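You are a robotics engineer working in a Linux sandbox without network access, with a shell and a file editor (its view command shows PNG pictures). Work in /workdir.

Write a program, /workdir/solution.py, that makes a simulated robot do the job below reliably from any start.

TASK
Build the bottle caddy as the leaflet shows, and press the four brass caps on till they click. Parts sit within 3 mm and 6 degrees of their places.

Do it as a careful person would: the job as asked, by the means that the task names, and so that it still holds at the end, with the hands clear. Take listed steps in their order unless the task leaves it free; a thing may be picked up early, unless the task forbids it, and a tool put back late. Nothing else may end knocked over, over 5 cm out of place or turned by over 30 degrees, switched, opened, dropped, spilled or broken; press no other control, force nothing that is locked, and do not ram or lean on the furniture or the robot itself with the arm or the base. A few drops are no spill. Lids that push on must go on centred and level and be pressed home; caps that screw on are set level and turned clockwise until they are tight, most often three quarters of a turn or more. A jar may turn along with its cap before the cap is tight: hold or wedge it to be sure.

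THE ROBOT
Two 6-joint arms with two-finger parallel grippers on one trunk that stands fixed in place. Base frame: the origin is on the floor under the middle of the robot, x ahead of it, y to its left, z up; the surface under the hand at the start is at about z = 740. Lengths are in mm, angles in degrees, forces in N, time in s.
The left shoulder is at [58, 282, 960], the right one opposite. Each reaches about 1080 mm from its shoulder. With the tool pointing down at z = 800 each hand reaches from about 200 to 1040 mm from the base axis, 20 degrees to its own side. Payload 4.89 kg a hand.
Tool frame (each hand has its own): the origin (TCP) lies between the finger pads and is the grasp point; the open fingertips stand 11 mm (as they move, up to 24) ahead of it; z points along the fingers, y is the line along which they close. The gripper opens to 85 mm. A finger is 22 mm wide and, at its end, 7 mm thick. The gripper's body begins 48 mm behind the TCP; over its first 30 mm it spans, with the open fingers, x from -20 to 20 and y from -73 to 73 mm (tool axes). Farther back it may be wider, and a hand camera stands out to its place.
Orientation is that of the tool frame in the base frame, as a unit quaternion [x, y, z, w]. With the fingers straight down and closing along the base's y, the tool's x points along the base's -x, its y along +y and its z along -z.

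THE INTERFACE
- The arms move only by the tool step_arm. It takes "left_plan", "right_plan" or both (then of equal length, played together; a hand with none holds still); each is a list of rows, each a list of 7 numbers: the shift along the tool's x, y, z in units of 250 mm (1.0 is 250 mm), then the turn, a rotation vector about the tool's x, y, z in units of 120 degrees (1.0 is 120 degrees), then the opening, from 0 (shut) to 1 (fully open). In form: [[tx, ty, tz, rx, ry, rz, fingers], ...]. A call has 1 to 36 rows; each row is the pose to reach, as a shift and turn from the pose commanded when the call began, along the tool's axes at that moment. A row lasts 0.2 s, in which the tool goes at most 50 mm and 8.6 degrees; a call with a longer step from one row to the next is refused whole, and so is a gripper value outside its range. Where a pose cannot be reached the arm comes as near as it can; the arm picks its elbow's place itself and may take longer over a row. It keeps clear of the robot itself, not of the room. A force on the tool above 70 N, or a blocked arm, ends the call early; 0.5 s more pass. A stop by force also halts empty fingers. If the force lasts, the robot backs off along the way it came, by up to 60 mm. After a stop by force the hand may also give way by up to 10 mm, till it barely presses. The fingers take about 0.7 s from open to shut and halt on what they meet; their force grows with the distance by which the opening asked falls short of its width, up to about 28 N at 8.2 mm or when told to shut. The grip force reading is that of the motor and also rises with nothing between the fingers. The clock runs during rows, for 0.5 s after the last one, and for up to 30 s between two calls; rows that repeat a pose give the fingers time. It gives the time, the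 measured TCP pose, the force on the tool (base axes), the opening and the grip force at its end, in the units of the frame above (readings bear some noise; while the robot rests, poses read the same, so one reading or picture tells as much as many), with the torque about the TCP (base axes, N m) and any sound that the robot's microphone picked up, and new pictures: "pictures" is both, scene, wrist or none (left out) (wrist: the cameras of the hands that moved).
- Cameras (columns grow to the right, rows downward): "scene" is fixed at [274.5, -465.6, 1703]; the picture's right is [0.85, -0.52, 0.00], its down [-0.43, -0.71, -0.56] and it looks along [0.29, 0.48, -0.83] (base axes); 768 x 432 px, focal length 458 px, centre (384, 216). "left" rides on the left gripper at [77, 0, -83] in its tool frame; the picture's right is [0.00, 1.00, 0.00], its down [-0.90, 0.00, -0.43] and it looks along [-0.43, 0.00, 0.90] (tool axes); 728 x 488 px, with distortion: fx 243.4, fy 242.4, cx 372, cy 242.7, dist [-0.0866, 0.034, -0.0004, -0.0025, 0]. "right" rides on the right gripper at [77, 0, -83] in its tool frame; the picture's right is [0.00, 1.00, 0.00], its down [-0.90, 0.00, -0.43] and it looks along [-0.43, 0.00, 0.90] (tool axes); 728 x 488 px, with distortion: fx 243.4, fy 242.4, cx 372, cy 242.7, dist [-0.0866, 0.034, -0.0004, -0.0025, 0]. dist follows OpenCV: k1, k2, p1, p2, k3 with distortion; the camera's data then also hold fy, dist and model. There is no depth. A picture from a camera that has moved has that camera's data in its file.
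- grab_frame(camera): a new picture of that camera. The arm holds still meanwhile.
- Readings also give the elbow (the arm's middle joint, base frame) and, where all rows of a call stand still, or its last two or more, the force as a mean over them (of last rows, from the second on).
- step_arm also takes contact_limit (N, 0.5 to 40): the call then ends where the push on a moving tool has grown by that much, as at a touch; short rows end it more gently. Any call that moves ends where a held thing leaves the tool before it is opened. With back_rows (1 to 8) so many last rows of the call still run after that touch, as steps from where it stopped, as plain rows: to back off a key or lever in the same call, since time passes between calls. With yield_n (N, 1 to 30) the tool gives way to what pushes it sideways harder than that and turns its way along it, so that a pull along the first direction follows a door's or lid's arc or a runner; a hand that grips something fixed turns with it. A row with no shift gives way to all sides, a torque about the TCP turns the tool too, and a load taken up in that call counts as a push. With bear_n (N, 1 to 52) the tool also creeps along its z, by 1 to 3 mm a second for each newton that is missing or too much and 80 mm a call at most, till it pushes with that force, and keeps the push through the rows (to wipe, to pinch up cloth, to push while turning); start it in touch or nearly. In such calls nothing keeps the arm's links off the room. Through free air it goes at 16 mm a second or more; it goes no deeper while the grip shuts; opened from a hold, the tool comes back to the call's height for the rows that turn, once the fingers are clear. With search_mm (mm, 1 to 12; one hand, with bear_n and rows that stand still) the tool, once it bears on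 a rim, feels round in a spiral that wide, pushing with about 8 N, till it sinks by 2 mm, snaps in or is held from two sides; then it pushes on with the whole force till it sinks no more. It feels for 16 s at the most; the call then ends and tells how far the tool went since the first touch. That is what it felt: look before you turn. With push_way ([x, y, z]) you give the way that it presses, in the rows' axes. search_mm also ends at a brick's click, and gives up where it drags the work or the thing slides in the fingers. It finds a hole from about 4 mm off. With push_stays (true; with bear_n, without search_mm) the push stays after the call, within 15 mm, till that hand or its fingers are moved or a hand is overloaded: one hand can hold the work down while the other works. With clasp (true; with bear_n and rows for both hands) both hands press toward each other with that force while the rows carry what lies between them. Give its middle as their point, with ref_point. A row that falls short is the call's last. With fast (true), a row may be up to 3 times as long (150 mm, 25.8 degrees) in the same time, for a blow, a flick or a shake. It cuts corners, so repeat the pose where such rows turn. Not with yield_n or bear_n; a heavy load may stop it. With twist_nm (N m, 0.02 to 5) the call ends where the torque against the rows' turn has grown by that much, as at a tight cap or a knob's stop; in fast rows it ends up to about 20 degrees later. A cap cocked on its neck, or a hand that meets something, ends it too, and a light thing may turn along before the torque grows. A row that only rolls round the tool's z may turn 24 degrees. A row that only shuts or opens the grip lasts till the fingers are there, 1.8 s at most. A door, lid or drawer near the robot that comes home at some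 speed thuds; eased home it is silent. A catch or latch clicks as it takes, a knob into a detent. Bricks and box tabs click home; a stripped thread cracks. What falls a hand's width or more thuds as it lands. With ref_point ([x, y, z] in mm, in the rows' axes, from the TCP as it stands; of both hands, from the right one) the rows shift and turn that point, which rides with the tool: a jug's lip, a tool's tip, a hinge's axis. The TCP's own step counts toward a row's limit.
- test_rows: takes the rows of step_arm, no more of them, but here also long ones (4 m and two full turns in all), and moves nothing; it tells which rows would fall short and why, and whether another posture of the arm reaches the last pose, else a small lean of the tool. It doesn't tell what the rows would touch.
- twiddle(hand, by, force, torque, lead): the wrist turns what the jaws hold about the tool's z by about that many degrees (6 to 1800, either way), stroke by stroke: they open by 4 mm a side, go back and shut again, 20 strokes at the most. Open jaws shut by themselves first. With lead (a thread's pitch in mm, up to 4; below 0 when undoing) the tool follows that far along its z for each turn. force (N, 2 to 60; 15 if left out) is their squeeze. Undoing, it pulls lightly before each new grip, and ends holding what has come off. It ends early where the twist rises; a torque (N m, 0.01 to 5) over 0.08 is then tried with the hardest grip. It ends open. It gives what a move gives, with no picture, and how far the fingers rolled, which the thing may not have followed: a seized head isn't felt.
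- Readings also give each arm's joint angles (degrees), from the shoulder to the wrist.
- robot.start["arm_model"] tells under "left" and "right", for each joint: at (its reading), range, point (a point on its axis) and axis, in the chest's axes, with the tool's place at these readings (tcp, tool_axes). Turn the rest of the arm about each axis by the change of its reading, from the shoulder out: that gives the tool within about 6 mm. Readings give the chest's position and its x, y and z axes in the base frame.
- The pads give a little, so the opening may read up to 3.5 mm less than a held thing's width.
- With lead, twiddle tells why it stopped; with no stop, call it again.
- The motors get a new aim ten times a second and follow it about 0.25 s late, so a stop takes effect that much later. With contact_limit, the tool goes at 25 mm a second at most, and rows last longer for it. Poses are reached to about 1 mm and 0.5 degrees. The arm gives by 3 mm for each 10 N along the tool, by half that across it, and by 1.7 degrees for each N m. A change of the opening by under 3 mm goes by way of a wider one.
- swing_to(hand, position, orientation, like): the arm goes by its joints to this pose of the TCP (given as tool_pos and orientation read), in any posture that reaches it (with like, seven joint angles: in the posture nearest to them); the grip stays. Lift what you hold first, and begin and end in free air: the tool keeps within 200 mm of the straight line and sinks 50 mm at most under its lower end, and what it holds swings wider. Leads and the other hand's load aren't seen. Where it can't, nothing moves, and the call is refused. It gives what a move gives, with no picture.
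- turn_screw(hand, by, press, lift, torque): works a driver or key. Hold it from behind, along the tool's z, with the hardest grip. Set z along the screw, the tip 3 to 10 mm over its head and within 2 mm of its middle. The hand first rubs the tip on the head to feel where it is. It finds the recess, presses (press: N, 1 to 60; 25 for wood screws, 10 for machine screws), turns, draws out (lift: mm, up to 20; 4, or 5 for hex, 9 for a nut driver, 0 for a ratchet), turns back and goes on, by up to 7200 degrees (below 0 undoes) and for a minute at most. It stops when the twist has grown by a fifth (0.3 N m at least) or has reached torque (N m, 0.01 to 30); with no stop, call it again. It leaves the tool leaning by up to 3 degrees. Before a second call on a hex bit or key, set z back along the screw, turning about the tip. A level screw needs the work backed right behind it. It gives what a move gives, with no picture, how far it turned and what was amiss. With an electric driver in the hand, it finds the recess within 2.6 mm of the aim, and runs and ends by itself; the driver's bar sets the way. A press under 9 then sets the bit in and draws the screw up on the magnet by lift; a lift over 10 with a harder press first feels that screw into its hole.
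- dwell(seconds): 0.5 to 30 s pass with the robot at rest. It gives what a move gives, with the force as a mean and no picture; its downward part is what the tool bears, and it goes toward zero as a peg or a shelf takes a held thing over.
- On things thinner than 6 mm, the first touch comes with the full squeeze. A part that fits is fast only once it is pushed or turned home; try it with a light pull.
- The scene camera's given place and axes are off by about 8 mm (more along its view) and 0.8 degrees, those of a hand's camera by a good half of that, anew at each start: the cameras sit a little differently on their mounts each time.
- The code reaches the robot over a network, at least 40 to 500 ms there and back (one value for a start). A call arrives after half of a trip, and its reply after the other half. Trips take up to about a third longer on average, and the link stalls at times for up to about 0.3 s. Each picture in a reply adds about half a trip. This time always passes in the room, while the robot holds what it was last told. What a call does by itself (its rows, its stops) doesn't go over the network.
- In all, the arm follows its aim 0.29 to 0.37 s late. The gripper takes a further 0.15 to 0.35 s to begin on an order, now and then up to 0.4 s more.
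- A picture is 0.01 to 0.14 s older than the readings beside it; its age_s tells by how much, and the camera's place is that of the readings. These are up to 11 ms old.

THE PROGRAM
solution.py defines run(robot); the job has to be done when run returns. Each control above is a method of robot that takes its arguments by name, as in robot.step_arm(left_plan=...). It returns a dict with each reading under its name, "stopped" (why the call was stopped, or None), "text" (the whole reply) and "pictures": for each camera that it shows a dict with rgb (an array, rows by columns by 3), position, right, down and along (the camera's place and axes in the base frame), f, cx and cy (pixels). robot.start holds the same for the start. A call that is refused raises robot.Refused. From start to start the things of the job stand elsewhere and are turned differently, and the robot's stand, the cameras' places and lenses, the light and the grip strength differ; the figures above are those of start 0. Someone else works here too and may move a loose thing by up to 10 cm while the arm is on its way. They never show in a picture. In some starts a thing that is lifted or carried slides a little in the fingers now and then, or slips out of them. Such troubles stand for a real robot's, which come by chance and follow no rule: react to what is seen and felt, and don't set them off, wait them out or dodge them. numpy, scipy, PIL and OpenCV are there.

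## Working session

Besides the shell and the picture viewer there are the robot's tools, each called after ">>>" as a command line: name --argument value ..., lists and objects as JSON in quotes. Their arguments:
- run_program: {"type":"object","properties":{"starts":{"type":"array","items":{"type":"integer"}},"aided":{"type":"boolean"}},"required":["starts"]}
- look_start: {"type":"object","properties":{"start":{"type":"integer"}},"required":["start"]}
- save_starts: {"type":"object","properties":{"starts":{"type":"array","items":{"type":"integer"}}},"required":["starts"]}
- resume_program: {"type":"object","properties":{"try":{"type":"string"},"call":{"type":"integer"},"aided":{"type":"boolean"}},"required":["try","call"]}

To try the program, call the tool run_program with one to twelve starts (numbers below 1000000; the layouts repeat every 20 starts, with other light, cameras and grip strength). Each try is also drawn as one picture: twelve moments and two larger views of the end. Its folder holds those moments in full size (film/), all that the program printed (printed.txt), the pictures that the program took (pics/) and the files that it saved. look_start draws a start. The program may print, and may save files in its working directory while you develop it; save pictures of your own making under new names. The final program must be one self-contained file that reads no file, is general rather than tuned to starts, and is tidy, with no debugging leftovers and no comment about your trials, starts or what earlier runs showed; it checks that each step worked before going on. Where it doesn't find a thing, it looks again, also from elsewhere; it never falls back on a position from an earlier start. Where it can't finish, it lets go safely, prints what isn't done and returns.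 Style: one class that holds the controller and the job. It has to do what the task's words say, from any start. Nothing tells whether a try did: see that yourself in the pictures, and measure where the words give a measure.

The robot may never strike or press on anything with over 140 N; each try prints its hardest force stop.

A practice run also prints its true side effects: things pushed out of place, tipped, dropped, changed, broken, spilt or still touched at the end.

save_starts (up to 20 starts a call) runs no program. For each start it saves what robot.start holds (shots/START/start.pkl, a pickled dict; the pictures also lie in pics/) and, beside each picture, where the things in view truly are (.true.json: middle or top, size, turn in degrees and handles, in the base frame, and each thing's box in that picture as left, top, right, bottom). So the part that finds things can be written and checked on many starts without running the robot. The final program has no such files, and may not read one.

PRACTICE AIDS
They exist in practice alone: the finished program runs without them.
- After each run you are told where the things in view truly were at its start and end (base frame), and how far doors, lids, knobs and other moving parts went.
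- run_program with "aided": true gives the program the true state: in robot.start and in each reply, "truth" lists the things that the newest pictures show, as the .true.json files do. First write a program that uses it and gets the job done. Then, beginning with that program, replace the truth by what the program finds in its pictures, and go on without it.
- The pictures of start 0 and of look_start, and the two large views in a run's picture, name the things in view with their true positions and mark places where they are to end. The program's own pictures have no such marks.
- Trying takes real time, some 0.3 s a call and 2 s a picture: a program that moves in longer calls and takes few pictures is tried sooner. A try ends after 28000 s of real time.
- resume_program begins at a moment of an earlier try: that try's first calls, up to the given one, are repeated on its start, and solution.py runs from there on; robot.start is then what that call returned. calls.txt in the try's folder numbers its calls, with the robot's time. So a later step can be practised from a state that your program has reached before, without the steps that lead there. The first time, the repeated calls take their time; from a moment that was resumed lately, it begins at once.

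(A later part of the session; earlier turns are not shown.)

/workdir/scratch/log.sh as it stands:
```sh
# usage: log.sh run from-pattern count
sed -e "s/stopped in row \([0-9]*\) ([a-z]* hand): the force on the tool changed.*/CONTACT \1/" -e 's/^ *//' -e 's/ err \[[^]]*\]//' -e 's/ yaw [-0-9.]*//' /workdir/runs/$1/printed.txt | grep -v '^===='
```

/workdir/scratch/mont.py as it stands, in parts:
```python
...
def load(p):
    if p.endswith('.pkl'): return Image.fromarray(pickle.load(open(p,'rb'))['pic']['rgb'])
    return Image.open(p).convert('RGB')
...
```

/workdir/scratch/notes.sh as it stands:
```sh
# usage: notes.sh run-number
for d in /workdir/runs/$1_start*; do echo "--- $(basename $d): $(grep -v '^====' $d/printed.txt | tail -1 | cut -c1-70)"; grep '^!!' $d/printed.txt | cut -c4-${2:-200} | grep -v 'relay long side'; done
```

```bash
cd /workdir && sh scratch/notes.sh 010 170
```

```text
--- 010_start41: The caddy is built and all four caps clicked.
411.9 post not reached [2.6 -4.7 -3.2] [-0.2 0.0 -0.1]
539.0 long side slid [-0.4 -0.5 2.5]
561.6 long side stuck at 3.5
561.6 long side slid [1.8 -1.9 -0.7]
584.4 long side stuck at 4.0
605.7 long side stuck at 4.0
627.1 long side stuck at 4.0
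648.0 long side stuck at 3.4
668.2 long side stuck at 3.5
668.2 long side slid [0.6 -0.7 -1.2]
671.6 long side TROUBLE it did not go in
674.1 long side slid [3.3 3.3 -0.0]
876.7 handle slid [1.1 -0.4 -0.2]
907.1 long rail not reached [-3.4 -5.0 -3.6] [0.0 0.1 -0.3]
976.4 long rail TROUBLE the fingers did not get hold of it
977.9 long rail TROUBLE it is not where it was
1057.1 short rail slid [-1.5 0.2 4.3]
1257.6 cap slid [0.9 0.3 0.8]
1302.5 cap slid [2.1 1.3 -1.9]
1322.8 cap not reached [-6.1 -3.3 1.4] [-0.0 -0.0 0.0]
--- 010_start43: Not done, still to be fitted: short side, short side, long side, handl
442.1 post slid [0.4 1.6 -1.0]
565.4 long side not reached [4.2 -1.2 34.6] [0.1 -0.2 0.1]
569.1 long side not reached [-0.1 2.3 11.6] [0.1 -0.1 0.1]
569.1 long side TROUBLE the hand found no free way
574.8 long side not reached [-0.4 -1.4 41.0] [-0.4 0.1 0.1]
578.6 long side not reached [0.8 0.2 9.1] [-0.2 -0.1 -0.1]
578.6 long side TROUBLE the hand found no free way
584.2 long side not reached [-3.0 1.8 45.9] [0.1 0.1 -0.2]
588.0 long side not reached [2.7 -0.4 8.4] [0.2 0.0 -0.0]
588.0 long side TROUBLE the hand found no free way
593.8 long side not reached [-0.1 -0.8 42.5] [0.3 -0.0 -0.1]
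597.5 long side not reached [0.2 -0.7 12.7] [-0.1 0.2 0.1]
597.5 long side TROUBLE the hand found no free way
603.2 long side not reached [-1.1 1.6 45.9] [-0.1 -0.1 -0.0]
607.0 long side not reached [0.8 -1.1 12.6] [0.0 -0.4 0.1]
607.0 long side TROUBLE the hand found no free way
--- 010_start45: Not done, still to be fitted: short side, short side, long side, handl
174.5 divider slid [-1.3 -0.7 -0.0]
196.0 divider TROUBLE it does not sit well
226.3 divider slid [0.6 -7.0 -0.4]
246.8 divider TROUBLE it does not sit well
266.8 divider slid [0.2 16.8 -0.0]
312.1 divider slid [-1.1 -0.8 0.1]
389.1 post not reached [-0.8 -2.5 6.1] [0.2 0.1 0.1]
513.7 post slid [-1.7 11.2 2.1]
597.6 long side not reached [-0.3 -73.7 8.0] [0.0 0.1 -0.2]
600.0 long side not reached [-0.3 -73.7 -22.0] [-0.1 -0.0 -0.1]
600.0 long side TROUBLE the hand found no free way
602.5 long side not reached [-0.3 -73.7 8.0] [0.2 0.1 0.1]
604.9 long side not reached [-0.3 -73.7 -22.0] [-0.1 0.0 0.1]
604.9 long side TROUBLE the hand found no free way
607.4 long side not reached [-0.3 -73.7 8.0] [0.3 -0.1 0.1]
609.8 long side not reached [-0.3 -73.7 -22.0] [0.0 0.1 -0.0]
609.8 long side TROUBLE the hand found no free way
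612.3 long side not reached [-0.3 -73.7 8.0] [0.2 0.0 0.3]
614.7 long side not reached [-0.3 -73.7 -22.0] [-0.1 -0.0 -0.2]
614.7 long side TROUBLE the hand found no free way
617.2 long side not reached [-0.3 -73.7 8.0] [-0.0 -0.1 -0.3]
619.5 long side not reached [-0.3 -73.7 -22.0] [0.1 -0.2 -0.1]
619.5 long side TROUBLE the hand found no free way
--- 010_start46: !! end 'drop' 
261.6 post slid [-0.6 -0.1 1.2]
415.0 post slid [-0.1 3.6 0.2]
555.1 long side not reached [2.2 -5.4 2.0] [0.3 0.0 0.1]
634.0 short side slid [-0.2 8.3 0.5]
683.2 short side not reached [54.5 -102.8 20.2] [-0.1 0.1 0.1]
685.4 short side not reached [98.9 -150.9 -51.4] [-0.2 0.0 0.1]
687.3 short side slid [-1.4 -0.5 0.3]
736.9 handle slid [0.2 2.9 -0.1]
774.4 long rail heard thud 777.5
774.4 long rail stopped stopped in row 13 (right hand): the held thing left the tool; the commanded pose is now the measured one [419.6 518.6 1048.6] [527.5 -278.2 101
777.5 long rail TROUBLE it slipped out of the fingers
777.5 drop DROPPED long rail last at [542.3 -277.0 985.2]
800.6 drop truth [500.0, -335.0, 748.0] -1.0 0 [740.0, 756.0]
800.6 drop truth [580.0, -404.0, 748.0] -2.0 0 [740.0, 756.0]
818.8 drop truth [500.0, -335.0, 748.0] -1.0 0 [740.0, 756.0]
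818.8 drop truth [580.0, -404.0, 748.0] -2.0 0 [740.0, 756.0]
end 'drop' 
--- 010_start47: The caddy is built and all four caps clicked.
654.0 handle slid [1.4 -0.4 -0.2]
667.9 handle slid [-0.5 -2.8 -0.5]
686.8 handle stuck at 3.6
705.6 handle stuck at 3.1
724.4 handle stuck at 3.3
743.4 handle stuck at 3.1
819.6 long rail stuck at 11.9
819.6 long rail slid [1.3 -1.2 -4.8]
844.0 long rail slid [1.5 -0.2 -3.5]
969.4 short rail TROUBLE the fingers did not get hold of it
970.8 short rail TROUBLE it is not where it was
--- 010_start48: The caddy is built and all four caps clicked.
173.3 divider slid [-0.5 -1.7 -0.3]
229.7 divider slid [-2.1 -1.5 0.2]
287.4 post slid [-1.8 -0.2 0.1]
305.7 post slid [1.1 -0.3 -1.6]
344.7 post slid [-0.4 -0.3 0.8]
431.5 post slid [-1.0 -0.5 0.6]
481.8 long side slid [-1.1 0.7 0.4]
600.3 long side not reached [-0.1 6.4 2.1] [-0.2 -0.1 0.1]
654.7 short side not reached [-5.1 3.5 -4.6] [0.2 -0.1 -0.1]
779.4 long rail TROUBLE the fingers did not get hold of it
780.9 long rail TROUBLE it is not where it was
789.1 long rail not reached [4.5 -3.7 2.3] [-0.1 0.2 -0.0]
960.0 short rail not reached [6.4 -3.2 1.5] [-0.2 -0.2 -0.0]
990.6 cap not reached [-8.7 2.6 -2.6] [0.1 0.0 0.1]
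1093.0 cap not reached [-1.3 1.2 6.3] [-0.1 -0.1 0.1]
1112.0 cap not reached [4.1 -4.4 -3.4] [-0.1 0.0 -0.5]
1118.5 cap slid [-1.3 1.2 1.6]
1163.3 cap slid [0.5 0.7 -1.0]
--- 010_start50: !! end 'drop' 
188.2 divider TROUBLE it slipped out of the fingers
188.2 drop DROPPED divider last at [561.5 294.8 781.0]
191.2 drop stopped stopped in row 1 (left hand): the held thing left the tool; the commanded pose is now the measured one [559.4 295.0 860.3] [417.6 -518.3 1047.7] 0.0
213.8 drop truth [558.0, 295.0, 789.0] 0.0 0 [750.0, 827.0]
213.8 drop truth [560.0, 332.0, 789.0] 0.0 0 [750.0, 827.0]
224.3 drop not reached [-3.9 1.5 -4.8] [-0.2 -0.1 -0.1]
238.5 drop truth [558.0, 295.0, 789.0] 0.0 0 [750.0, 827.0]
238.5 drop truth [560.0, 332.0, 789.0] 0.0 0 [750.0, 827.0]
end 'drop' 
--- 010_start51: !! end 'drop' 
169.2 divider slid [0.1 -1.7 0.2]
197.4 divider slid [-0.0 -0.4 1.0]
228.3 divider slid [-0.3 -0.4 0.9]
368.5 post slid [-0.1 -0.1 0.8]
554.6 long side slid [-0.1 5.6 1.1]
613.7 long side slid [0.0 -1.6 0.8]
697.3 short side slid [-1.1 -0.3 -0.0]
790.5 handle TROUBLE it slipped out of the fingers
790.5 drop DROPPED handle last at [610.7 418.7 783.8]
793.2 drop stopped stopped in row 1 (left hand): the held thing left the tool; the commanded pose is now the measured one [613.1 418.4 975.6] [418.2 -517.3 1045.1] 0.0
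796.7 drop not reached [-2.5 2.0 -5.3] [-0.0 -0.1 0.0]
812.4 drop truth [611.0, 417.0, 850.0] 0.0 0 [750.0, 950.0]
829.1 drop truth [611.0, 417.0, 850.0] 0.0 0 [750.0, 950.0]
end 'drop' 
--- 010_start52: The caddy is built and all four caps clicked.
32.0 survey survey (-60, 70)
245.8 divider slid [-1.3 -0.9 -0.6]
284.2 divider slid [-1.4 2.8 0.4]
335.6 post slid [-0.9 -0.4 0.9]
457.0 post not reached [11.7 9.4 13.9] [0.1 -0.0 0.1]
602.0 long side not reached [-7.7 1.8 3.4] [0.2 0.3 -0.1]
747.7 short side slid [-0.9 3.8 0.3]
766.2 short side slid [0.8 0.4 3.6]
856.3 short side slid [-0.5 -1.6 0.3]
971.4 handle stuck at 58.8
1010.7 handle stuck at 26.7
1034.1 handle stuck at 26.5
1058.2 handle stuck at 26.4
1058.2 handle slid [9.6 6.0 -0.8]
1081.3 handle stuck at 23.5
1081.3 handle slid [-7.1 17.8 0.1]
1103.9 handle stuck at 4.0
1110.1 handle TROUBLE it did not go in
1119.8 handle not reached [8.5 -2.8 -2.2] [-0.1 0.2 0.0]
1121.6 handle slid [-2.6 2.5 0.7]
1143.5 handle stuck at 20.5
1526.3 cap not reached [-0.6 3.9 6.3] [0.0 -0.2 0.1]
1610.1 cap slid [-1.5 2.6 2.3]
1636.7 cap not reached [0.6 -5.7 -2.4] [-0.0 0.2 0.0]
--- 010_start54: Not done, still to be fitted: short side, short side, long side, handl
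168.6 divider slid [-1.5 -0.8 0.0]
212.2 divider slid [-1.6 -0.9 -0.1]
297.7 post slid [-0.2 -0.3 0.9]
348.9 post not reached [16.5 43.5 19.2] [0.1 -0.2 -0.1]
473.6 long side not reached [-7.3 0.9 -0.9] [0.0 -0.4 0.3]
492.3 long side not reached [3.4 1.3 36.9] [0.3 0.0 0.0]
495.8 long side not reached [-1.6 -0.4 15.7] [0.1 0.0 0.0]
495.8 long side TROUBLE the hand found no free way
501.0 long side not reached [-0.8 -0.3 42.5] [-0.1 0.0 0.1]
504.4 long side not reached [2.4 0.3 9.0] [0.2 -0.0 -0.1]
504.4 long side TROUBLE the hand found no free way
509.7 long side not reached [-0.6 0.1 40.0] [0.0 -0.0 0.2]
513.2 long side not reached [0.2 -0.8 11.5] [-0.0 0.1 -0.1]
513.2 long side TROUBLE the hand found no free way
518.4 long side not reached [0.5 -0.6 40.1] [-0.1 0.1 -0.3]
521.8 long side not reached [-0.7 0.1 15.7] [0.1 0.1 -0.3]
521.8 long side TROUBLE the hand found no free way
526.9 long side not reached [-0.7 -0.9 43.8] [-0.1 0.4 0.1]
530.4 long side not reached [0.2 1.4 12.0] [0.2 -0.0 0.2]
530.4 long side TROUBLE the hand found no free way
--- 010_start56: Not done, still to be fitted: short side, short side, handle, long rai
371.1 post slid [-0.2 0.2 0.8]
449.9 long side slid [-1.5 -0.4 0.3]
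606.1 short side slid [-0.7 -1.2 2.6]
625.0 short side stuck at 3.4
643.9 short side slid [-1.6 -0.8 2.7]
662.9 short side stuck at 4.7
681.8 short side stuck at 3.4
701.9 short side slid [-1.1 -1.7 -0.9]
706.3 short side TROUBLE it did not go in
711.0 short side slid [1.2 3.7 0.0]
762.0 short side slid [-0.0 -2.0 2.0]
788.9 short side slid [-0.7 0.8 3.3]
817.5 short side stuck at 3.7
836.4 short side stuck at 3.2
836.4 short side slid [-2.6 -0.0 0.4]
856.4 short side stuck at 4.1
878.9 short side slid [-0.0 -0.5 1.2]
883.4 short side TROUBLE it did not go in
888.5 short side slid [0.4 -0.2 -1.7]
957.0 short side slid [-0.6 -0.7 3.6]
986.6 short side slid [-0.4 -0.8 1.5]
1032.3 short side slid [2.0 0.1 3.0]
1092.7 short side slid [-0.2 -0.9 1.0]
1137.5 short side slid [0.9 -7.2 -3.7]
1141.6 short side TROUBLE it did not go in
1146.7 short side slid [-5.6 0.7 2.2]
1167.5 short side stuck at 7.8
1186.5 short side stuck at 8.0
1205.2 short side stuck at 7.9
1225.0 short side stuck at 8.0
1244.0 short side stuck at 7.8
1262.5 short side stuck at 7.7
1265.2 short side TROUBLE it did not go in
1287.8 short side stuck at 7.7
1306.7 short side stuck at 7.6
1325.2 short side stuck at 7.4
1345.2 short side stuck at 7.3
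1363.8 short side stuck at 7.5
1382.8 short side stuck at 7.5
1385.5 short side TROUBLE it did not go in
1407.4 short side stuck at 7.2
1426.0 short side stuck at 7.2
1444.6 short side stuck at 7.3
1463.5 short side stuck at 7.0
1482.3 short side stuck at 7.0
1501.1 short side stuck at 7.2
1525.6 short side stuck at 7.1
1544.5 short side stuck at 6.8
1563.4 short side stuck at 7.0
1582.1 short side stuck at 6.7
1600.6 short side stuck at 6.7
1619.4 short side stuck at 7.0
1644.0 short side stuck at 6.7
1662.5 short side stuck at 6.7
1682.5 short side stuck at 6.6
1702.6 short side stuck at 6.7
1721.1 short side stuck at 6.7
1739.9 short side stuck at 6.6
1764.8 short side stuck at 6.6
1783.4 short side stuck at 6.5
1803.3 short side stuck at 6.5
1823.3 short side stuck at 6.4
1842.1 short side stuck at 6.3
1860.6 short side stuck at 6.2
1885.8 short side stuck at 6.1
1905.4 short side stuck at 6.1
1925.1 short side stuck at 6.0
1944.9 short side stuck at 6.1
1963.8 short side stuck at 6.1
1982.6 short side stuck at 6.1
1995.4 short side not reached [-5.3 1.4 -3.6] [0.0 -0.2 -0.0]
--- 010_start57: The caddy is built and all four caps clicked.
281.1 post not reached [0.4 5.6 7.2] [-0.0 0.1 -0.6]
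313.9 post not reached [4.5 4.6 1.7] [-0.2 -0.0 0.1]
482.7 post slid [-0.9 0.3 2.3]
552.3 long side not reached [-5.9 2.0 3.0] [0.2 -0.2 0.1]
691.5 short side slid [-1.3 -0.4 0.2]
751.5 short side not reached [6.9 -2.5 2.7] [0.1 0.1 -0.2]
978.0 short rail slid [-1.0 -1.3 0.2]
1063.8 cap not reached [-1.2 -3.7 6.1] [-0.0 0.1 0.1]
1198.6 cap slid [1.7 1.3 -3.2]
```

```bash
cd /workdir && sh scratch/log.sh 010_start43 | awk '/== INSTALL long side/{n++} n>=2' | head -50 | cut -c1-190; echo ......; sh scratch/log.sh 010_start45 | awk '/== INSTALL long side/{n++} n>=2' | head -40 | cut -c1-190
```

```text
== INSTALL long side [0 80 0] t 547.4
!! 547.4 long side relay long side 
l 553.3 19 [420.9 519.5 1049.1] d [0.9 -0.5 -0.9] F [0.1 -0.6 -0.1] T [0.00 0.02 -0.02] w 20.0    
r 559.1 24 [462.3 379.1 949.3] d [2.9 -1.0 5.3] F [0.0 1.1 -0.6] T [0.02 -0.02 -0.02] w 84.9    
r 561.3 2 [462.6 379.0 948.9] d [3.2 -1.1 4.9] F [0.0 -0.1 0.1] T [-0.02 0.00 0.01] w 20.4    
view 83 right
measure long side 9 d [-1.1 -0.2 0.0 0.1 0.0 -0.2] n 223 sup 0.82 [0.89 0.89 0.62 0.90]  
r 565.4 7 [464.7 379.4 923.6] d [4.2 -1.2 34.6] F [0.1 -0.2 0.1] T [0.03 0.01 0.01] w 20.4  the pose was not reached  
!! 565.4 long side not reached [4.2 -1.2 34.6] [0.1 -0.2 0.1]
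r 569.1 8 [460.4 382.9 930.6] d [-0.1 2.3 11.6] F [0.1 -0.1 0.1] T [0.02 0.02 0.01] w 20.4  the pose was not reached  
!! 569.1 long side not reached [-0.1 2.3 11.6] [0.1 -0.1 0.1]
!! 569.1 long side TROUBLE the hand found no free way
long side: the hand found no free way
== INSTALL long side [0 80 0] t 569.1
!! 569.1 long side relay long side 
r 571.4 6 [459.9 379.8 945.3] d [-0.6 -0.8 1.3] F [0.0 0.2 0.1] T [0.02 -0.02 0.00] w 20.4    
view 84 right
measure long side 9 d [-0.3 0.3 -0.0 0.2 0.0 0.0] n 221 sup 0.81 [0.91 0.91 0.61 0.92]  
r 574.8 5 [460.4 378.8 929.9] d [-0.4 -1.4 41.0] F [-0.4 0.1 0.1] T [-0.02 0.03 -0.04] w 20.4  the pose was not reached  
!! 574.8 long side not reached [-0.4 -1.4 41.0] [-0.4 0.1 0.1]
r 578.6 8 [461.6 380.4 928.0] d [0.8 0.2 9.1] F [-0.2 -0.1 -0.1] T [0.02 0.01 0.03] w 20.4  the pose was not reached  
!! 578.6 long side not reached [0.8 0.2 9.1] [-0.2 -0.1 -0.1]
!! 578.6 long side TROUBLE the hand found no free way
long side: the hand found no free way
== INSTALL long side [0 80 0] t 578.6
!! 578.6 long side relay long side 
r 580.8 6 [458.8 380.3 944.2] d [-2.0 0.1 0.3] F [0.6 -0.2 -0.1] T [0.02 0.02 0.02] w 20.4    
view 85 right
measure long side 9 d [0.2 0.4 -0.0 0.0 0.1 -0.1] n 201 sup 0.89 [0.89 0.89 0.97 0.89]  
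r 584.2 5 [457.7 381.7 934.7] d [-3.0 1.8 45.9] F [0.1 0.1 -0.2] T [0.02 0.01 0.00] w 20.4  the pose was not reached  
!! 584.2 long side not reached [-3.0 1.8 45.9] [0.1 0.1 -0.2]
r 588.0 8 [463.4 379.5 927.2] d [2.7 -0.4 8.4] F [0.2 0.0 -0.0] T [-0.02 -0.01 -0.02] w 20.4  the pose was not reached  
!! 588.0 long side not reached [2.7 -0.4 8.4] [0.2 0.0 -0.0]
!! 588.0 long side TROUBLE the hand found no free way
long side: the hand found no free way
== INSTALL long side [0 80 0] t 588.0
!! 588.0 long side relay long side 
r 590.3 6 [459.9 379.7 942.7] d [-0.8 -0.2 -1.1] F [0.2 0.5 -0.6] T [0.00 -0.01 0.01] w 20.4    
view 86 right
measure long side 9 d [0.1 -0.2 -0.0 -0.0 0.1 -0.0] n 220 sup 0.89 [0.89 0.89 0.97 0.89]  
r 593.8 5 [460.5 379.4 931.1] d [-0.1 -0.8 42.5] F [0.3 -0.0 -0.1] T [0.04 0.01 0.05] w 20.4  the pose was not reached  
!! 593.8 long side not reached [-0.1 -0.8 42.5] [0.3 -0.0 -0.1]
r 597.5 8 [460.8 379.5 931.3] d [0.2 -0.7 12.7] F [-0.1 0.2 0.1] T [-0.02 -0.04 0.02] w 20.4  the pose was not reached  
!! 597.5 long side not reached [0.2 -0.7 12.7] [-0.1 0.2 0.1]
!! 597.5 long side TROUBLE the hand found no free way
long side: the hand found no free way
== INSTALL long side [0 80 0] t 597.5
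!! 597.5 long side relay long side 
r 599.8 6 [460.9 380.9 944.8] d [0.3 0.7 1.2] F [0.3 0.2 0.3] T [-0.02 -0.01 -0.01] w 20.4    
view 87 right
......
== INSTALL long side [0 -80 0] t 586.2
!! 586.2 long side relay long side 
l 590.7 14 [418.7 520.1 1049.0] d [-1.3 0.1 -1.0] F [-0.5 -0.5 -0.3] T [0.01 0.01 -0.04] w 19.9    
r 597.6 25 [409.5 356.7 952.0] d [-0.3 -73.7 8.0] F [0.0 0.1 -0.2] T [0.00 -0.01 0.01] w 85.0  the pose was not reached  
!! 597.6 long side not reached [-0.3 -73.7 8.0] [0.0 0.1 -0.2]
r 600.0 3 [409.5 356.7 952.0] d [-0.3 -73.7 -22.0] F [-0.1 -0.0 -0.1] T [-0.03 0.00 -0.01] w 85.0  the pose was not reached  
!! 600.0 long side not reached [-0.3 -73.7 -22.0] [-0.1 -0.0 -0.1]
!! 600.0 long side TROUBLE the hand found no free way
long side: the hand found no free way
== INSTALL long side [0 -80 0] t 600.0
!! 600.0 long side relay long side 
r 602.5 3 [409.5 356.7 952.0] d [-0.3 -73.7 8.0] F [0.2 0.1 0.1] T [0.00 0.03 0.00] w 85.0  the pose was not reached  
!! 602.5 long side not reached [-0.3 -73.7 8.0] [0.2 0.1 0.1]
r 604.9 3 [409.5 356.7 952.0] d [-0.3 -73.7 -22.0] F [-0.1 0.0 0.1] T [0.00 0.00 0.00] w 85.0  the pose was not reached  
!! 604.9 long side not reached [-0.3 -73.7 -22.0] [-0.1 0.0 0.1]
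!! 604.9 long side TROUBLE the hand found no free way
long side: the hand found no free way
== INSTALL long side [0 -80 0] t 604.9
!! 604.9 long side relay long side 
r 607.4 3 [409.5 356.7 952.0] d [-0.3 -73.7 8.0] F [0.3 -0.1 0.1] T [0.00 -0.02 0.00] w 85.0  the pose was not reached  
!! 607.4 long side not reached [-0.3 -73.7 8.0] [0.3 -0.1 0.1]
r 609.8 3 [409.5 356.7 952.0] d [-0.3 -73.7 -22.0] F [0.0 0.1 -0.0] T [0.02 -0.05 0.01] w 85.0  the pose was not reached  
!! 609.8 long side not reached [-0.3 -73.7 -22.0] [0.0 0.1 -0.0]
!! 609.8 long side TROUBLE the hand found no free way
long side: the hand found no free way
== INSTALL long side [0 -80 0] t 609.8
!! 609.8 long side relay long side 
r 612.3 3 [409.5 356.7 952.0] d [-0.3 -73.7 8.0] F [0.2 0.0 0.3] T [-0.01 -0.02 0.02] w 85.0  the pose was not reached  
!! 612.3 long side not reached [-0.3 -73.7 8.0] [0.2 0.0 0.3]
r 614.7 3 [409.5 356.7 952.0] d [-0.3 -73.7 -22.0] F [-0.1 -0.0 -0.2] T [-0.01 0.02 -0.03] w 85.0  the pose was not reached  
!! 614.7 long side not reached [-0.3 -73.7 -22.0] [-0.1 -0.0 -0.2]
!! 614.7 long side TROUBLE the hand found no free way
long side: the hand found no free way
== INSTALL long side [0 -80 0] t 614.7
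!! 614.7 long side relay long side 
r 617.2 3 [409.5 356.7 952.0] d [-0.3 -73.7 8.0] F [-0.0 -0.1 -0.3] T [0.02 -0.01 -0.03] w 85.0  the pose was not reached  
!! 617.2 long side not reached [-0.3 -73.7 8.0] [-0.0 -0.1 -0.3]
r 619.5 3 [409.5 356.7 952.0] d [-0.3 -73.7 -22.0] F [0.1 -0.2 -0.1] T [-0.04 0.00 0.02] w 85.0  the pose was not reached  
!! 619.5 long side not reached [-0.3 -73.7 -22.0] [0.1 -0.2 -0.1]
!! 619.5 long side TROUBLE the hand found no free way
```

```bash
cd /workdir && head -5 runs/010_start43/calls.txt; grep -n "" runs/010_start43/calls.txt | sed -n 272,285p | cut -c1-250; ls runs/010_start43; python3 - <<'E'
import pickle
s=pickle.load(open('shots/3/start.pkl','rb'))
import numpy as np
np.set_printoptions(precision=3,suppress=True)
for h in('left','right'):
    for k,v in s['arm_model'][h].items(): print(h,k,np.array(v).tolist())
print([k for k in s])
E
```

```text
1 2.3 s step_arm
2 4.0 s step_arm
3 4.2 s grab_frame
4 7.1 s step_arm
5 7.3 s grab_frame
272:272 569.1 s dwell
273:273 571.4 s step_arm
274:274 571.6 s grab_frame
275:275 573.4 s step_arm
276:276 574.8 s dwell
277:277 577.1 s step_arm
278:278 578.6 s dwell
279:279 580.8 s step_arm
280:280 581.1 s grab_frame
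281:281 582.8 s step_arm
282:282 584.2 s dwell
283:283 586.6 s step_arm
284:284 588.0 s dwell
285:285 590.3 s step_arm
calls.txt
film
film.png
metas.pkl
pics
printed.txt
solution.py
states.pkl
left at [13.04, 4.29, 0.0, 96.53, 100.81, 90.0, 13.04]
left range [[-170.0, 170.0], [-95.0, 112.0], [0.0, 0.0], [2.0, 164.0], [-66.0, 273.0], [-170.0, 170.0], [-175.0, 175.0]]
left point [[60.0, 420.0, 0.0], [28.9, 285.6, 0.0], [28.9, 285.6, 0.0], [89.4, 406.0, 423.8], [464.5, 319.1, 350.3], [435.8, 195.4, 350.3], [533.2, 172.8, 250.3]]
left axis [[0.0, 0.0, -1.0], [0.2257, 0.9742, 0.0], [0.0, 0.0, 0.0], [0.2257, 0.9742, 0.0], [-0.2257, -0.9742, 0.0], [0.9742, -0.2257, -0.0001], [0.0001, 0.0, 1.0]]
left slides [False, False, False, False, False, False, False]
left tcp [533.2, 172.8, 108.2]
left tool_axes [[-1.0, 0.0, 0.0001], [0.0, 1.0, 0.0], [-0.0001, 0.0, -1.0]]
right at [-5.77, -2.9, 0.0, 105.8, 102.9, 90.0, -5.78]
right range [[-170.0, 170.0], [-95.0, 112.0], [0.0, 0.0], [2.0, 164.0], [-66.0, 273.0], [-170.0, 170.0], [-175.0, 175.0]]
right point [[60.0, -420.0, 0.0], [73.9, -282.7, 0.0], [73.9, -282.7, 0.0], [39.3, -410.9, 424.5], [419.5, -449.3, 336.9], [432.3, -323.0, 336.9], [531.8, -333.0, 236.9]]
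right axis [[0.0, 0.0, 1.0], [0.1006, 0.9949, 0.0], [0.0, 0.0, 0.0], [0.1006, 0.9949, 0.0], [-0.1006, -0.9949, 0.0], [-0.9949, 0.1006, 0.0], [0.0, 0.0, -1.0]]
right slides [False, False, False, False, False, False, False]
right tcp [531.8, -333.0, 94.9]
right tool_axes [[-1.0, 0.0, 0.0], [0.0, 1.0, 0.0], [0.0, 0.0, -1.0]]
['stopped', 'text', 'time', 'left_tool_pos', 'left_orientation', 'left_force', 'left_wrist_torque', 'left_gripper_width', 'left_gripper_force', 'left_joint angles', 'left_elbow', 'right_tool_pos', 'right_orientation', 'right_force', 'right_wrist_torque', 'right_gripper_width', 'right_gripper_force', 'right_joint angles', 'right_elbow', 'chest position', 'chest axes', 'pictures', 'arm_model']
```

```bash
cd /workdir && sh scratch/log.sh 010_start56 | awk '/== INSTALL short side/{n++} n>=1' | head -95 | cut -c1-170
```

```text
== INSTALL short side [117 0 0] t 570.0
l 574.7 13 [611.1 269.4 943.5] d [1.2 0.1 -0.5] F [0.8 -1.4 0.7] T [0.02 -0.01 0.01] w 20.3    
view 98 left
measure short side 6 d [0.4 0.5 0.0 -0.6 -0.0 0.3] n 136 sup 0.97 [0.97 0.97 1.00 0.97]  
l 576.2 3 [609.8 269.2 888.3] d [0.3 0.3 -0.7] F [0.1 0.6 -0.6] T [-0.01 0.02 0.01] w 20.3    
view 99 left
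measure short side 6 d [-0.0 -0.0 -0.0 -0.4 0.0 -0.1] n 276 sup 0.93 [0.93 0.92 0.98 0.93]  
l 577.6 2 [609.9 269.0 863.8] d [0.3 0.0 -0.2] F [0.0 -0.3 0.1] T [-0.02 -0.02 -0.03] w 20.3    
l 579.7 2 [609.9 269.4 833.0] d [0.3 0.4 -1.0] F [0.3 0.4 0.5] T [-0.02 -0.01 0.03] w 20.3    5
l 581.2 2 [609.8 269.4 833.0] d [0.2 0.4 -1.0] F [0.0 0.0 -0.2] T [0.03 0.02 0.02] w 6.3    
l 582.7 4 [609.8 268.9 868.3] d [0.2 -0.1 -0.7] F [-0.3 0.0 0.1] T [-0.01 0.01 0.00] w 6.3    
l 584.6 6 [533.4 192.6 1002.9] d [-0.5 0.8 0.5] F [0.2 0.5 -0.4] T [-0.01 0.03 0.00] w 6.3    
view 100 left
truth of load in tool axes [-1.1 -0.5 0.4] tilt 0 own tilt 0.4 
measure base 1 d [0.6 0.1 0.0 -0.0 0.0 0.0] n 1323 sup 0.77 [0.77 0.77 0.76 0.74]  
measure post 11 d [0.0 -0.1 -0.0 0.0 -0.1 -0.3] n 79 sup 0.69 [0.69 0.69 0.86 0.60]  vs seat [0.6 0.5 -0.2 -0.1 -0.3 -0.2]
measure post 12 d [-0.1 -0.2 -0.0 0.1 0.2 -0.4] n 158 sup 0.77 [0.77 0.77 0.74 0.78]  vs seat [-0.1 0.4 -0.1 0.1 0.3 -0.7]
l 587.0 6 [535.0 122.5 953.7] d [0.3 -0.0 -0.7] F [-0.3 0.5 -0.1] T [-0.01 -0.01 0.01] w 6.3    
view 101 left
truth of load in tool axes [-0.5 0.7 0.2] tilt 0 own tilt 0.4 
measure base 1 d [-0.4 -0.1 -0.0 -0.0 0.0 -0.1] n 2542 sup 0.74 [0.74 0.76 0.73 0.72]  
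measure post 11 d [-0.1 -0.2 -0.0 -0.0 -0.1 -0.2] n 121 sup 0.68 [0.68 0.64 0.77 0.61]  vs seat [0.4 0.2 -0.2 -0.1 -0.4 -0.3]
measure post 12 d [0.2 -0.4 -0.0 0.1 0.2 -0.3] n 161 sup 0.15 [0.76 0.00 0.74 0.76] UNSEEN vs seat [0.1 -0.0 -0.1 0.1 0.5 -1.0]
r 592.3 17 [532.1 -67.3 1051.8] d [-2.1 0.5 -1.2] F [-0.4 -0.5 0.1] T [-0.01 -0.02 -0.01] w 85.1    
view 102 right
grip d [-0.7 0.0 -0.3 -0.0 0.1 -0.0] n 105 sup 0.91 [0.91 0.92 0.85 0.95]
truth of load in tool axes [-0.4 0.7 0.4] tilt 0 own tilt 0.4 after update
INSERT short side
l 593.6 2 [535.2 122.4 935.3] d [0.3 0.3 -0.1] F [0.0 -0.2 -0.6] T [0.00 0.01 0.00] w 6.3 rel [0.2 0.1 92.9 0.2 -0.4 0.2]   
l 594.9 3 [535.3 122.5 935.4] d [0.4 0.4 -0.0] F [0.2 -0.1 -0.6] T [-0.01 -0.03 0.01] w 6.3 rel [0.1 -0.0 93.0 0.2 -0.4 0.2]   
l 597.2 8 [535.4 122.4 927.1] d [0.5 0.3 -0.3] F [1.0 -0.2 -0.3] T [0.03 -0.01 0.05] w 6.3 rel [0.0 0.1 84.7 0.2 -0.4 0.2]   4
l 598.3 2 [535.4 122.4 927.2] d [0.5 -0.5 -0.2] F [-0.3 -0.1 -0.2] T [0.01 -0.03 -0.01] w 6.3 rel [0.0 0.1 84.8 0.2 -0.4 0.2]   
l 604.8 29 [535.0 122.6 845.4] d [0.1 -0.3 -0.3] F [1.2 -0.3 -0.6] T [0.00 0.01 0.01] w 6.3 rel [0.4 -0.1 3.0 0.2 -0.4 0.2]   4
l 606.1 9 [535.1 122.6 843.6] d [0.2 -0.3 6.9] F [-0.7 0.2 -0.5] T [-0.01 -0.03 -0.04] w 6.3 rel [0.3 -0.1 1.2 0.2 -0.4 0.2] CONTACT  4
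view 103 left
truth of load in tool axes [-0.4 -0.4 0.1] tilt 0 own tilt 0.4 
view 104 right
grip d [0.1 -0.0 -0.1 -0.0 0.6 -0.0] n 30 sup 0.43 [0.43 0.42 1.00 0.41]
grip d [-0.7 -0.0 -1.2 -0.0 2.6 -0.0] n 38 sup 0.72 [0.72 0.72 0.95 0.71]
!! 606.1 short side slid [-0.7 -1.2 2.6]
truth of load in tool axes [-1.3 -0.4 1.4] tilt 0 own tilt 2.8 after update
l 607.5 2 [534.9 122.5 854.7] d [-0.2 -0.1 -0.5] F [0.1 0.6 -1.0] T [0.01 -0.03 -0.01] w 6.3 rel [3.5 -0.0 13.6 0.2 -2.9 0.2]   
l 608.6 2 [534.1 122.6 852.4] d [-0.2 0.5 0.1] F [-2.6 -0.3 -0.4] T [0.01 0.09 0.02] w 6.3 rel [0.1 -0.4 11.2 0.0 0.0 -0.5]   
l 609.9 3 [534.2 122.6 852.5] d [-0.1 0.5 0.2] F [-2.0 -0.1 -0.1] T [0.00 0.15 -0.02] w 6.3 rel [-0.0 -0.4 11.3 0.0 0.0 -0.5]   
l 612.1 8 [533.6 122.1 846.0] d [-0.7 -0.0 1.9] F [-0.3 -0.5 -1.1] T [-0.02 0.04 0.00] w 6.3 rel [0.9 -0.1 4.8 -0.1 -0.2 -0.3] CONTACT  4
l 613.6 4 [533.7 122.1 845.8] d [0.1 0.0 1.3] F [0.3 0.1 2.5] T [0.03 0.14 -0.02] w 6.3 rel [1.0 -0.1 4.6 -0.1 -0.3 -0.3]   
l 619.3 25 [533.5 121.7 845.3] d [-0.1 -0.4 1.0] F [-0.0 0.5 3.2] T [0.04 0.28 -0.04] w 6.3 rel [1.5 0.1 4.1 -0.2 -0.5 -0.5]   
l 625.0 25 [533.5 121.4 844.6] d [-0.1 -0.7 0.8] F [-1.4 0.0 3.4] T [0.03 0.34 -0.04] w 6.3 rel [1.7 0.4 3.4 -0.2 -0.6 -0.5]   
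!! 625.0 short side stuck at 3.4
view 105 left
truth of load in tool axes [-1.5 0.4 1.4] tilt 1 own tilt 0.7 
view 106 right
grip d [-0.8 0.0 -0.6 -0.0 0.7 0.0] n 42 sup 0.81 [0.81 0.81 0.98 0.79]
truth of load in tool axes [-1.5 0.4 1.4] tilt 1 own tilt 0.7 after update
l 626.4 2 [534.2 122.1 852.6] d [0.6 0.0 -0.0] F [-1.2 0.0 -0.2] T [0.03 0.07 0.03] w 6.3 rel [0.3 -0.3 11.4 -0.2 -0.2 -0.3]   
l 627.5 2 [533.9 121.1 850.6] d [-0.4 0.2 0.2] F [-3.4 2.1 0.4] T [0.12 0.12 0.11] w 6.3 rel [0.3 0.7 9.4 -0.2 0.0 -0.2]   
l 628.8 3 [533.9 121.1 850.6] d [-0.4 0.2 0.2] F [-2.9 1.2 0.7] T [0.09 0.16 0.10] w 6.3 rel [0.3 0.9 9.4 -0.1 0.0 -0.2]   
l 631.0 8 [533.9 121.0 844.8] d [-0.4 0.1 2.5] F [0.5 -0.1 0.9] T [0.02 0.06 0.05] w 6.3 rel [0.8 1.0 3.6 -0.1 -0.3 -0.2] CONTACT  4
l 632.5 4 [534.2 121.0 844.5] d [0.3 0.0 1.2] F [0.6 0.2 2.5] T [0.01 0.14 0.02] w 6.3 rel [0.8 0.8 3.3 -0.2 -0.5 -0.2]   
l 638.2 25 [533.7 120.8 844.2] d [-0.2 -0.2 1.2] F [0.3 1.0 2.8] T [0.06 0.25 0.05] w 6.3 rel [1.5 0.9 3.0 -0.3 -0.6 -0.1]   
l 643.9 25 [533.5 120.7 843.2] d [-0.4 -0.3 0.5] F [-1.5 0.4 2.9] T [0.05 0.33 0.03] w 6.3 rel [2.0 1.0 2.0 -0.3 -0.9 -0.2]   
view 107 left
truth of load in tool axes [-0.6 0.1 1.0] tilt 0 own tilt 0.9 
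view 108 right
grip d [0.3 0.0 -1.4 -0.0 1.3 0.0] n 41 sup 0.24 [0.31 0.30 0.04 0.33]
grip d [-1.6 -0.0 -0.8 -0.0 2.7 -0.0] n 27 sup 0.65 [0.65 0.66 0.66 0.65]
!! 643.9 short side slid [-1.6 -0.8 2.7]
truth of load in tool axes [-0.8 0.1 1.9] tilt 0 own tilt 3.6 after update
l 645.3 2 [534.6 121.2 855.1] d [0.7 0.2 -0.1] F [0.1 -0.4 -0.8] T [-0.02 0.04 0.04] w 6.3 rel [2.2 0.6 14.9 -0.2 -2.9 -0.2]   
l 646.4 2 [532.9 123.3 853.0] d [0.2 -0.0 0.2] F [-1.8 -1.4 -0.3] T [-0.13 0.13 -0.05] w 6.3 rel [-0.0 -0.8 12.8 0.2 -0.1 -0.3]   
l 647.7 3 [532.9 123.5 853.0] d [0.2 0.2 0.2] F [-2.0 -1.8 -0.2] T [-0.11 0.11 -0.08] w 6.3 rel [-0.0 -1.0 12.8 0.2 -0.1 -0.3]   
l 650.0 8 [532.2 123.0 847.3] d [-0.5 -0.3 2.8] F [0.2 -0.3 1.0] T [-0.03 0.09 0.01] w 6.3 rel [0.7 -0.7 7.1 0.1 -0.1 -0.2] CONTACT  4
l 651.5 4 [532.3 123.0 847.1] d [0.1 0.0 1.3] F [0.3 -0.1 2.5] T [-0.01 0.14 0.00] w 6.3 rel [0.7 -0.8 6.9 0.0 -0.2 -0.2]   
l 657.2 25 [532.0 123.2 846.5] d [-0.2 0.2 0.9] F [-0.5 -0.3 3.1] T [-0.02 0.28 0.00] w 6.3 rel [1.3 -0.9 6.3 0.1 -0.5 -0.2]   
l 662.9 25 [532.0 122.7 845.0] d [-0.2 -0.3 0.0] F [-1.8 -0.3 2.7] T [-0.04 0.35 0.04] w 6.3 rel [1.7 -0.4 4.7 0.1 -0.7 -0.2]   
!! 662.9 short side stuck at 4.7
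view 109 left
truth of load in tool axes [-0.4 0.4 1.7] tilt 2 own tilt 0.7 
view 110 right
grip d [-0.1 -0.0 0.5 0.0 -0.5 -0.0] n 43 sup 0.75 [0.75 0.76 0.99 0.72]
grip d [-0.5 0.0 -5.8 -0.0 -6.8 -0.0] n 46 sup 0.65 [0.70 0.70 0.45 0.73]
truth of load in tool axes [-0.4 0.4 1.7] tilt 2 own tilt 0.7 after update
l 664.4 2 [532.3 123.1 852.9] d [0.1 0.1 -1.0] F [0.4 -0.4 -0.8] T [0.02 0.01 0.05] w 6.3 rel [0.6 -0.8 12.7 0.1 -0.1 -0.2]   
l 665.5 2 [531.8 122.2 850.6] d [0.6 0.1 -0.3] F [-0.4 0.2 -0.7] T [-0.04 0.01 0.02] w 6.3 rel [1.1 -0.0 10.4 0.0 -0.1 -0.2]   
l 666.8 3 [531.8 122.2 850.7] d [0.6 0.1 -0.2] F [0.1 -0.2 -0.5] T [0.02 -0.04 -0.04] w 6.3 rel [1.1 -0.0 10.5 0.0 -0.1 -0.2]   
l 668.9 8 [531.9 121.9 845.3] d [0.7 -0.2 2.3] F [0.4 -0.5 0.9] T [-0.03 0.00 0.01] w 6.3 rel [1.3 0.3 5.1 0.0 -0.3 -0.2] CONTACT  4
l 670.4 4 [532.0 121.9 845.1] d [0.1 0.0 1.3] F [1.1 0.1 2.2] T [0.00 0.12 -0.01] w 6.3 rel [1.5 0.3 4.9 0.0 -0.6 -0.2]   
l 676.1 25 [531.6 122.6 844.6] d [-0.3 0.7 1.0] F [-0.0 -0.3 3.2] T [-0.01 0.25 0.01] w 6.3 rel [2.2 -0.3 4.3 0.1 -0.8 -0.2]   
l 681.8 25 [531.6 122.3 843.7] d [-0.3 0.4 0.6] F [-0.9 -0.6 2.3] T [-0.06 0.31 0.04] w 6.3 rel [2.2 0.2 3.4 0.2 -0.8 -0.2]   
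!! 681.8 short side stuck at 3.4
view 111 left
truth of load in tool axes [-0.8 -0.2 2.4] tilt 1 own tilt 0.8 
view 112 right
grip d [-0.4 -0.0 -0.0 -0.0 0.6 0.0] n 41 sup 0.64 [0.64 0.64 0.97 0.62]
grip d [-1.7 0.0 -6.8 -0.0 -4.7 -0.0] n 50 sup 0.66 [0.66 0.67 0.62 0.67]
```

```bash
cd /workdir && sh scratch/log.sh 010_start45 | awk '/== INSTALL divider/{n++} n>=1' | head -100 | cut -c1-150 | grep -v '^view'
```

```text
== INSTALL divider [-38 0 -6] t 117.4
l 152.0 18 [510.0 244.9 938.9] d [0.4 -0.4 -0.1] F [0.0 -0.1 -0.2] T [0.01 0.03 -0.01] w 85.2    
l 154.1 2 [509.9 244.8 938.9] d [0.3 -0.5 -0.1] F [0.2 -0.1 -0.0] T [0.02 0.01 0.01] w 20.4    
measure divider 4 d [0.7 0.2 -0.0 -0.0 0.0 0.0] n 129 sup 0.84 [0.97 0.97 0.64 0.98]  
l 155.8 3 [507.9 244.0 883.6] d [-1.1 -1.1 -0.4] F [0.7 0.0 0.3] T [0.01 0.01 0.01] w 20.4    
measure divider 4 d [0.2 -0.1 -0.1 -0.1 0.1 0.0] n 277 sup 0.74 [0.97 0.97 0.54 0.99]  
l 157.3 2 [507.8 244.3 858.7] d [-0.9 -0.8 -0.1] F [-0.8 0.5 -0.2] T [-0.01 0.00 -0.01] w 20.4    
l 158.4 2 [508.6 245.3 858.6] d [-0.6 -0.3 -0.3] F [0.4 -0.5 0.5] T [0.02 0.01 -0.01] w 20.4    
l 160.6 2 [509.4 244.7 829.4] d [0.2 -0.9 0.5] F [-0.2 0.8 0.7] T [-0.03 0.02 0.01] w 20.4    5
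l 162.2 2 [509.4 244.8 829.4] d [0.2 -0.8 0.5] F [-0.1 -0.0 0.1] T [0.05 0.05 -0.05] w 6.0    
l 163.7 4 [508.8 244.7 864.9] d [-0.4 -0.9 1.0] F [0.0 -0.8 -0.8] T [0.01 -0.02 0.02] w 6.0    
l 167.1 13 [611.6 16.4 909.9] d [0.8 -0.9 1.0] F [0.5 -0.5 -0.3] T [-0.03 -0.02 0.01] w 6.0    
truth of load in tool axes [-1.2 0.4 -0.2] tilt 0 own tilt 0.1 
measure base 1 d [0.1 -0.0 -0.0 -0.0 -0.0 -0.0] n 450 sup 1.00 [1.00 1.00 1.00 1.00]  
l 169.0 4 [590.9 84.3 861.6] d [-1.3 -0.3 0.7] F [0.0 -0.1 -0.5] T [-0.05 0.01 -0.05] w 6.0    
truth of load in tool axes [-0.7 -0.3 -0.5] tilt 0 own tilt 0.1 
measure base 1 d [-0.1 0.1 -0.0 -0.0 0.0 0.0] n 897 sup 1.00 [1.00 1.00 1.00 1.00]  
r 174.5 21 [654.0 -92.2 927.7] d [-1.0 -1.0 -0.0] F [0.5 -0.5 -0.9] T [-0.01 0.01 -0.04] w 85.5    
grip d [-1.3 0.0 -0.7 -0.0 -0.0 0.0] n 112 sup 0.95 [0.95 0.96 0.98 0.93]
!! 174.5 divider slid [-1.3 -0.7 -0.0]
truth of load in tool axes [0.6 -0.3 0.4] tilt 0 own tilt 0.1 after update
INSERT divider
l 176.0 2 [590.8 85.1 842.0] d [-0.2 0.8 0.8] F [-0.4 -0.3 -0.6] T [0.01 0.00 -0.01] w 6.0 rel [-0.0 -0.9 10.3 -0.1 -0.0 0.0]   
l 177.1 2 [590.3 84.1 840.7] d [-0.7 0.2 -0.1] F [0.1 -0.7 -1.3] T [-0.01 0.01 -0.02] w 6.0 rel [0.7 -0.0 9.0 -0.1 -0.0 0.0]   
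l 178.4 3 [590.3 84.2 840.7] d [-0.7 0.3 -0.1] F [-0.0 -0.0 -0.6] T [-0.05 0.01 0.01] w 6.0 rel [0.7 -0.1 9.0 -0.1 -0.0 0.0]   
l 180.8 8 [591.0 83.5 834.0] d [-0.0 -0.4 0.7] F [-0.3 -0.5 -0.4] T [-0.01 0.00 0.00] w 6.0 rel [0.2 0.7 2.3 -0.1 -0.0 0.0]   4
l 182.2 8 [591.0 83.7 832.5] d [-0.0 -0.2 7.5] F [0.8 -0.2 0.6] T [0.03 -0.04 -0.01] w 6.0 rel [0.0 0.6 0.8 -0.0 0.1 0.0] CONTACT  4
truth of load in tool axes [0.7 0.2 0.2] tilt 0 own tilt 0.1 
grip d [0.1 0.0 -0.5 -0.0 -0.1 0.0] n 58 sup 0.94 [0.94 0.95 0.99 0.79]
truth of load in tool axes [0.7 0.2 0.2] tilt 0 own tilt 0.1 after update
INSERTED 8
l 184.5 2 [591.0 83.8 832.5] d [0.0 0.1 0.0] F [-0.1 0.0 -0.1] T [-0.01 -0.03 0.00] w 20.1    
l 186.0 4 [591.0 83.6 882.4] d [0.0 -0.1 -0.1] F [0.0 0.3 0.7] T [0.01 0.00 -0.01] w 20.1    
measure base 1 d [-0.1 0.2 -0.0 -0.0 -0.0 0.0] n 495 sup 0.80 [0.80 0.80 0.70 0.79]  
measure divider 4 d [-0.7 -5.2 5.7 -0.4 -0.9 -0.7] n 78 sup 0.67 [0.67 0.67 0.66 0.72]  
r 191.6 21 [417.2 -520.1 1050.1] d [-2.8 -0.1 0.1] F [0.2 -0.2 0.9] T [0.00 0.02 -0.01] w 85.5    
l 193.3 4 [615.3 -2.4 911.2] d [0.2 0.6 -1.3] F [0.2 0.3 -0.2] T [-0.01 -0.02 0.01] w 20.1    
measure base 1 d [0.2 -0.2 0.0 0.0 -0.0 0.0] n 1188 sup 0.78 [0.78 0.76 0.72 0.83]  
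measure divider 4 d [1.1 0.3 -0.2 -0.3 1.4 0.3] n 272 sup 0.52 [0.52 0.48 0.64 0.36]  
l 196.0 6 [567.6 170.1 912.0] d [0.6 -0.3 -0.5] F [0.0 0.9 0.1] T [-0.02 -0.03 0.01] w 20.1    
measure base 1 d [0.0 -0.1 0.0 -0.0 -0.0 -0.0] n 1812 sup 0.80 [0.80 0.72 0.74 0.84]  
measure divider 4 d [-0.3 -8.0 -12.1 10.4 -0.4 0.4] n 511 sup 0.59 [0.59 0.81 0.77 0.73]  
!! 196.0 divider TROUBLE it does not sit well
divider: it does not sit well
== INSTALL divider [-38 0 -6] t 196.0
l 200.3 12 [421.1 518.4 1048.9] d [1.1 -1.6 -1.1] F [0.8 -0.1 0.0] T [0.04 -0.01 0.00] w 20.1    
r 204.8 18 [587.0 97.0 937.2] d [-1.0 -0.3 1.8] F [-0.4 -0.5 0.8] T [-0.01 -0.01 -0.01] w 85.5    
r 206.8 2 [587.2 96.8 937.2] d [-0.8 -0.5 1.8] F [0.2 0.1 0.2] T [-0.02 0.01 -0.01] w 19.7    
measure divider 4 d [-0.0 -2.1 0.0 0.1 -0.0 0.0] n 124 sup 0.65 [0.78 0.78 0.45 0.81]  
r 208.5 3 [587.6 98.6 880.7] d [0.1 -0.7 0.6] F [-0.2 0.1 1.1] T [0.02 0.00 -0.02] w 19.8    
measure divider 4 d [0.3 -0.1 -0.0 0.2 -0.0 -0.0] n 253 sup 0.74 [0.76 0.76 0.54 0.80]  
r 210.0 2 [587.4 97.7 855.7] d [0.3 -1.6 0.7] F [0.3 0.6 0.2] T [-0.02 0.01 -0.03] w 19.7    
r 211.1 2 [587.1 99.5 855.9] d [0.1 -0.6 1.2] F [-0.1 -0.3 0.8] T [0.01 0.03 0.01] w 19.9    
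r 213.3 2 [587.5 99.5 826.0] d [0.5 -0.6 1.3] F [0.4 0.6 -0.2] T [-0.03 -0.04 0.02] w 19.6    5
r 215.0 2 [587.4 99.1 827.5] d [0.4 -1.0 2.8] F [0.3 -2.2 1.6] T [-0.13 -0.12 0.02] w 5.9    
r 216.6 4 [585.9 99.9 859.6] d [-1.1 -0.2 -0.1] F [0.2 0.0 -0.1] T [0.01 0.03 -0.03] w 5.9    
r 218.2 4 [608.3 15.1 908.8] d [-2.1 -1.9 -2.1] F [-0.2 -0.2 -0.6] T [-0.01 -0.02 -0.01] w 5.9    
truth of load in tool axes [0.2 0.1 -7.2] tilt 0 own tilt 0.3 
measure base 1 d [-14.2 -0.0 -0.0 -0.0 -0.0 -0.2] n 490 sup 1.00 [1.00 1.00 1.00 1.00]  
r 220.2 4 [588.9 94.9 864.0] d [0.9 -3.3 1.1] F [0.3 0.1 -0.2] T [0.01 0.00 0.03] w 5.9    
truth of load in tool axes [-0.3 0.2 -7.0] tilt 0 own tilt 0.3 
measure base 1 d [-0.1 -0.1 0.0 0.0 -0.0 0.0] n 947 sup 1.00 [1.00 0.99 1.00 0.99]  
l 224.3 14 [469.0 240.1 927.6] d [0.6 0.4 -0.4] F [1.0 0.3 -0.2] T [0.02 -0.01 0.01] w 20.1    
l 226.3 2 [469.0 240.2 927.5] d [0.6 0.5 -0.5] F [0.1 0.3 -0.2] T [-0.02 0.02 0.00] w 85.3    
grip d [0.6 -0.0 -7.0 0.0 -0.4 0.0] n 178 sup 0.73 [0.73 0.73 0.57 0.84]
grip d [0.7 0.0 -7.4 0.0 -0.3 0.0] n 186 sup 0.72 [0.72 0.72 0.59 0.85]
!! 226.3 divider slid [0.6 -7.0 -0.4]
truth of load in tool axes [-0.4 0.1 -0.2] tilt 0 own tilt 0.6 after update
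INSERT divider
r 227.9 2 [588.6 96.4 837.8] d [0.2 -2.0 0.9] F [1.3 -0.2 -1.0] T [0.03 0.00 -0.02] w 5.9 rel [-0.1 1.6 10.4 -0.3 0.3 -0.0]   
r 229.1 2 [588.6 97.7 837.7] d [0.3 -1.7 1.3] F [0.1 0.0 -0.8] T [0.00 0.06 0.02] w 5.9 rel [-0.4 0.4 10.3 -0.3 0.3 -0.0]   
r 230.4 3 [588.6 97.7 837.5] d [0.3 -1.7 1.1] F [0.2 0.2 -0.4] T [-0.01 0.00 -0.02] w 5.9 rel [-0.4 0.4 10.1 -0.3 0.3 -0.0]   
r 232.9 9 [588.0 98.3 827.8] d [-0.3 -1.1 0.0] F [-0.2 1.0 -0.2] T [0.02 0.01 -0.03] w 5.9 rel [-0.0 -0.4 0.4 -0.3 0.3 -0.0]   4
r 234.5 7 [588.1 98.3 827.6] d [-0.2 -1.1 6.3] F [-0.5 0.4 0.2] T [0.00 -0.09 0.03] w 5.9 rel [-0.2 -0.2 0.2 -0.2 0.4 0.1] CONTACT  4
truth of load in tool axes [-0.6 0.6 -0.4] tilt 0 own tilt 0.4 
grip d [-0.1 0.0 -0.1 0.0 0.6 -0.0] n 76 sup 0.85 [0.85 0.86 0.83 0.91]
truth of load in tool axes [-0.6 0.6 -0.4] tilt 0 own tilt 0.4 after update
INSERTED 8
r 236.7 2 [587.5 97.6 827.4] d [-0.6 -0.7 -0.2] F [0.0 0.1 0.2] T [-0.01 0.00 0.00] w 20.0    
r 238.3 4 [588.3 98.5 877.1] d [0.2 0.2 -0.5] F [0.0 0.0 -0.8] T [0.02 -0.03 0.01] w 20.0    
measure base 1 d [0.0 0.2 -0.0 0.0 -0.0 -0.0] n 389 sup 0.61 [0.61 0.61 0.56 0.53]  
measure divider 4 d [-5.2 -2.6 -3.0 2.2 -3.7 1.1] n 52 sup 0.72 [0.72 0.72 0.74 0.72]  
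```

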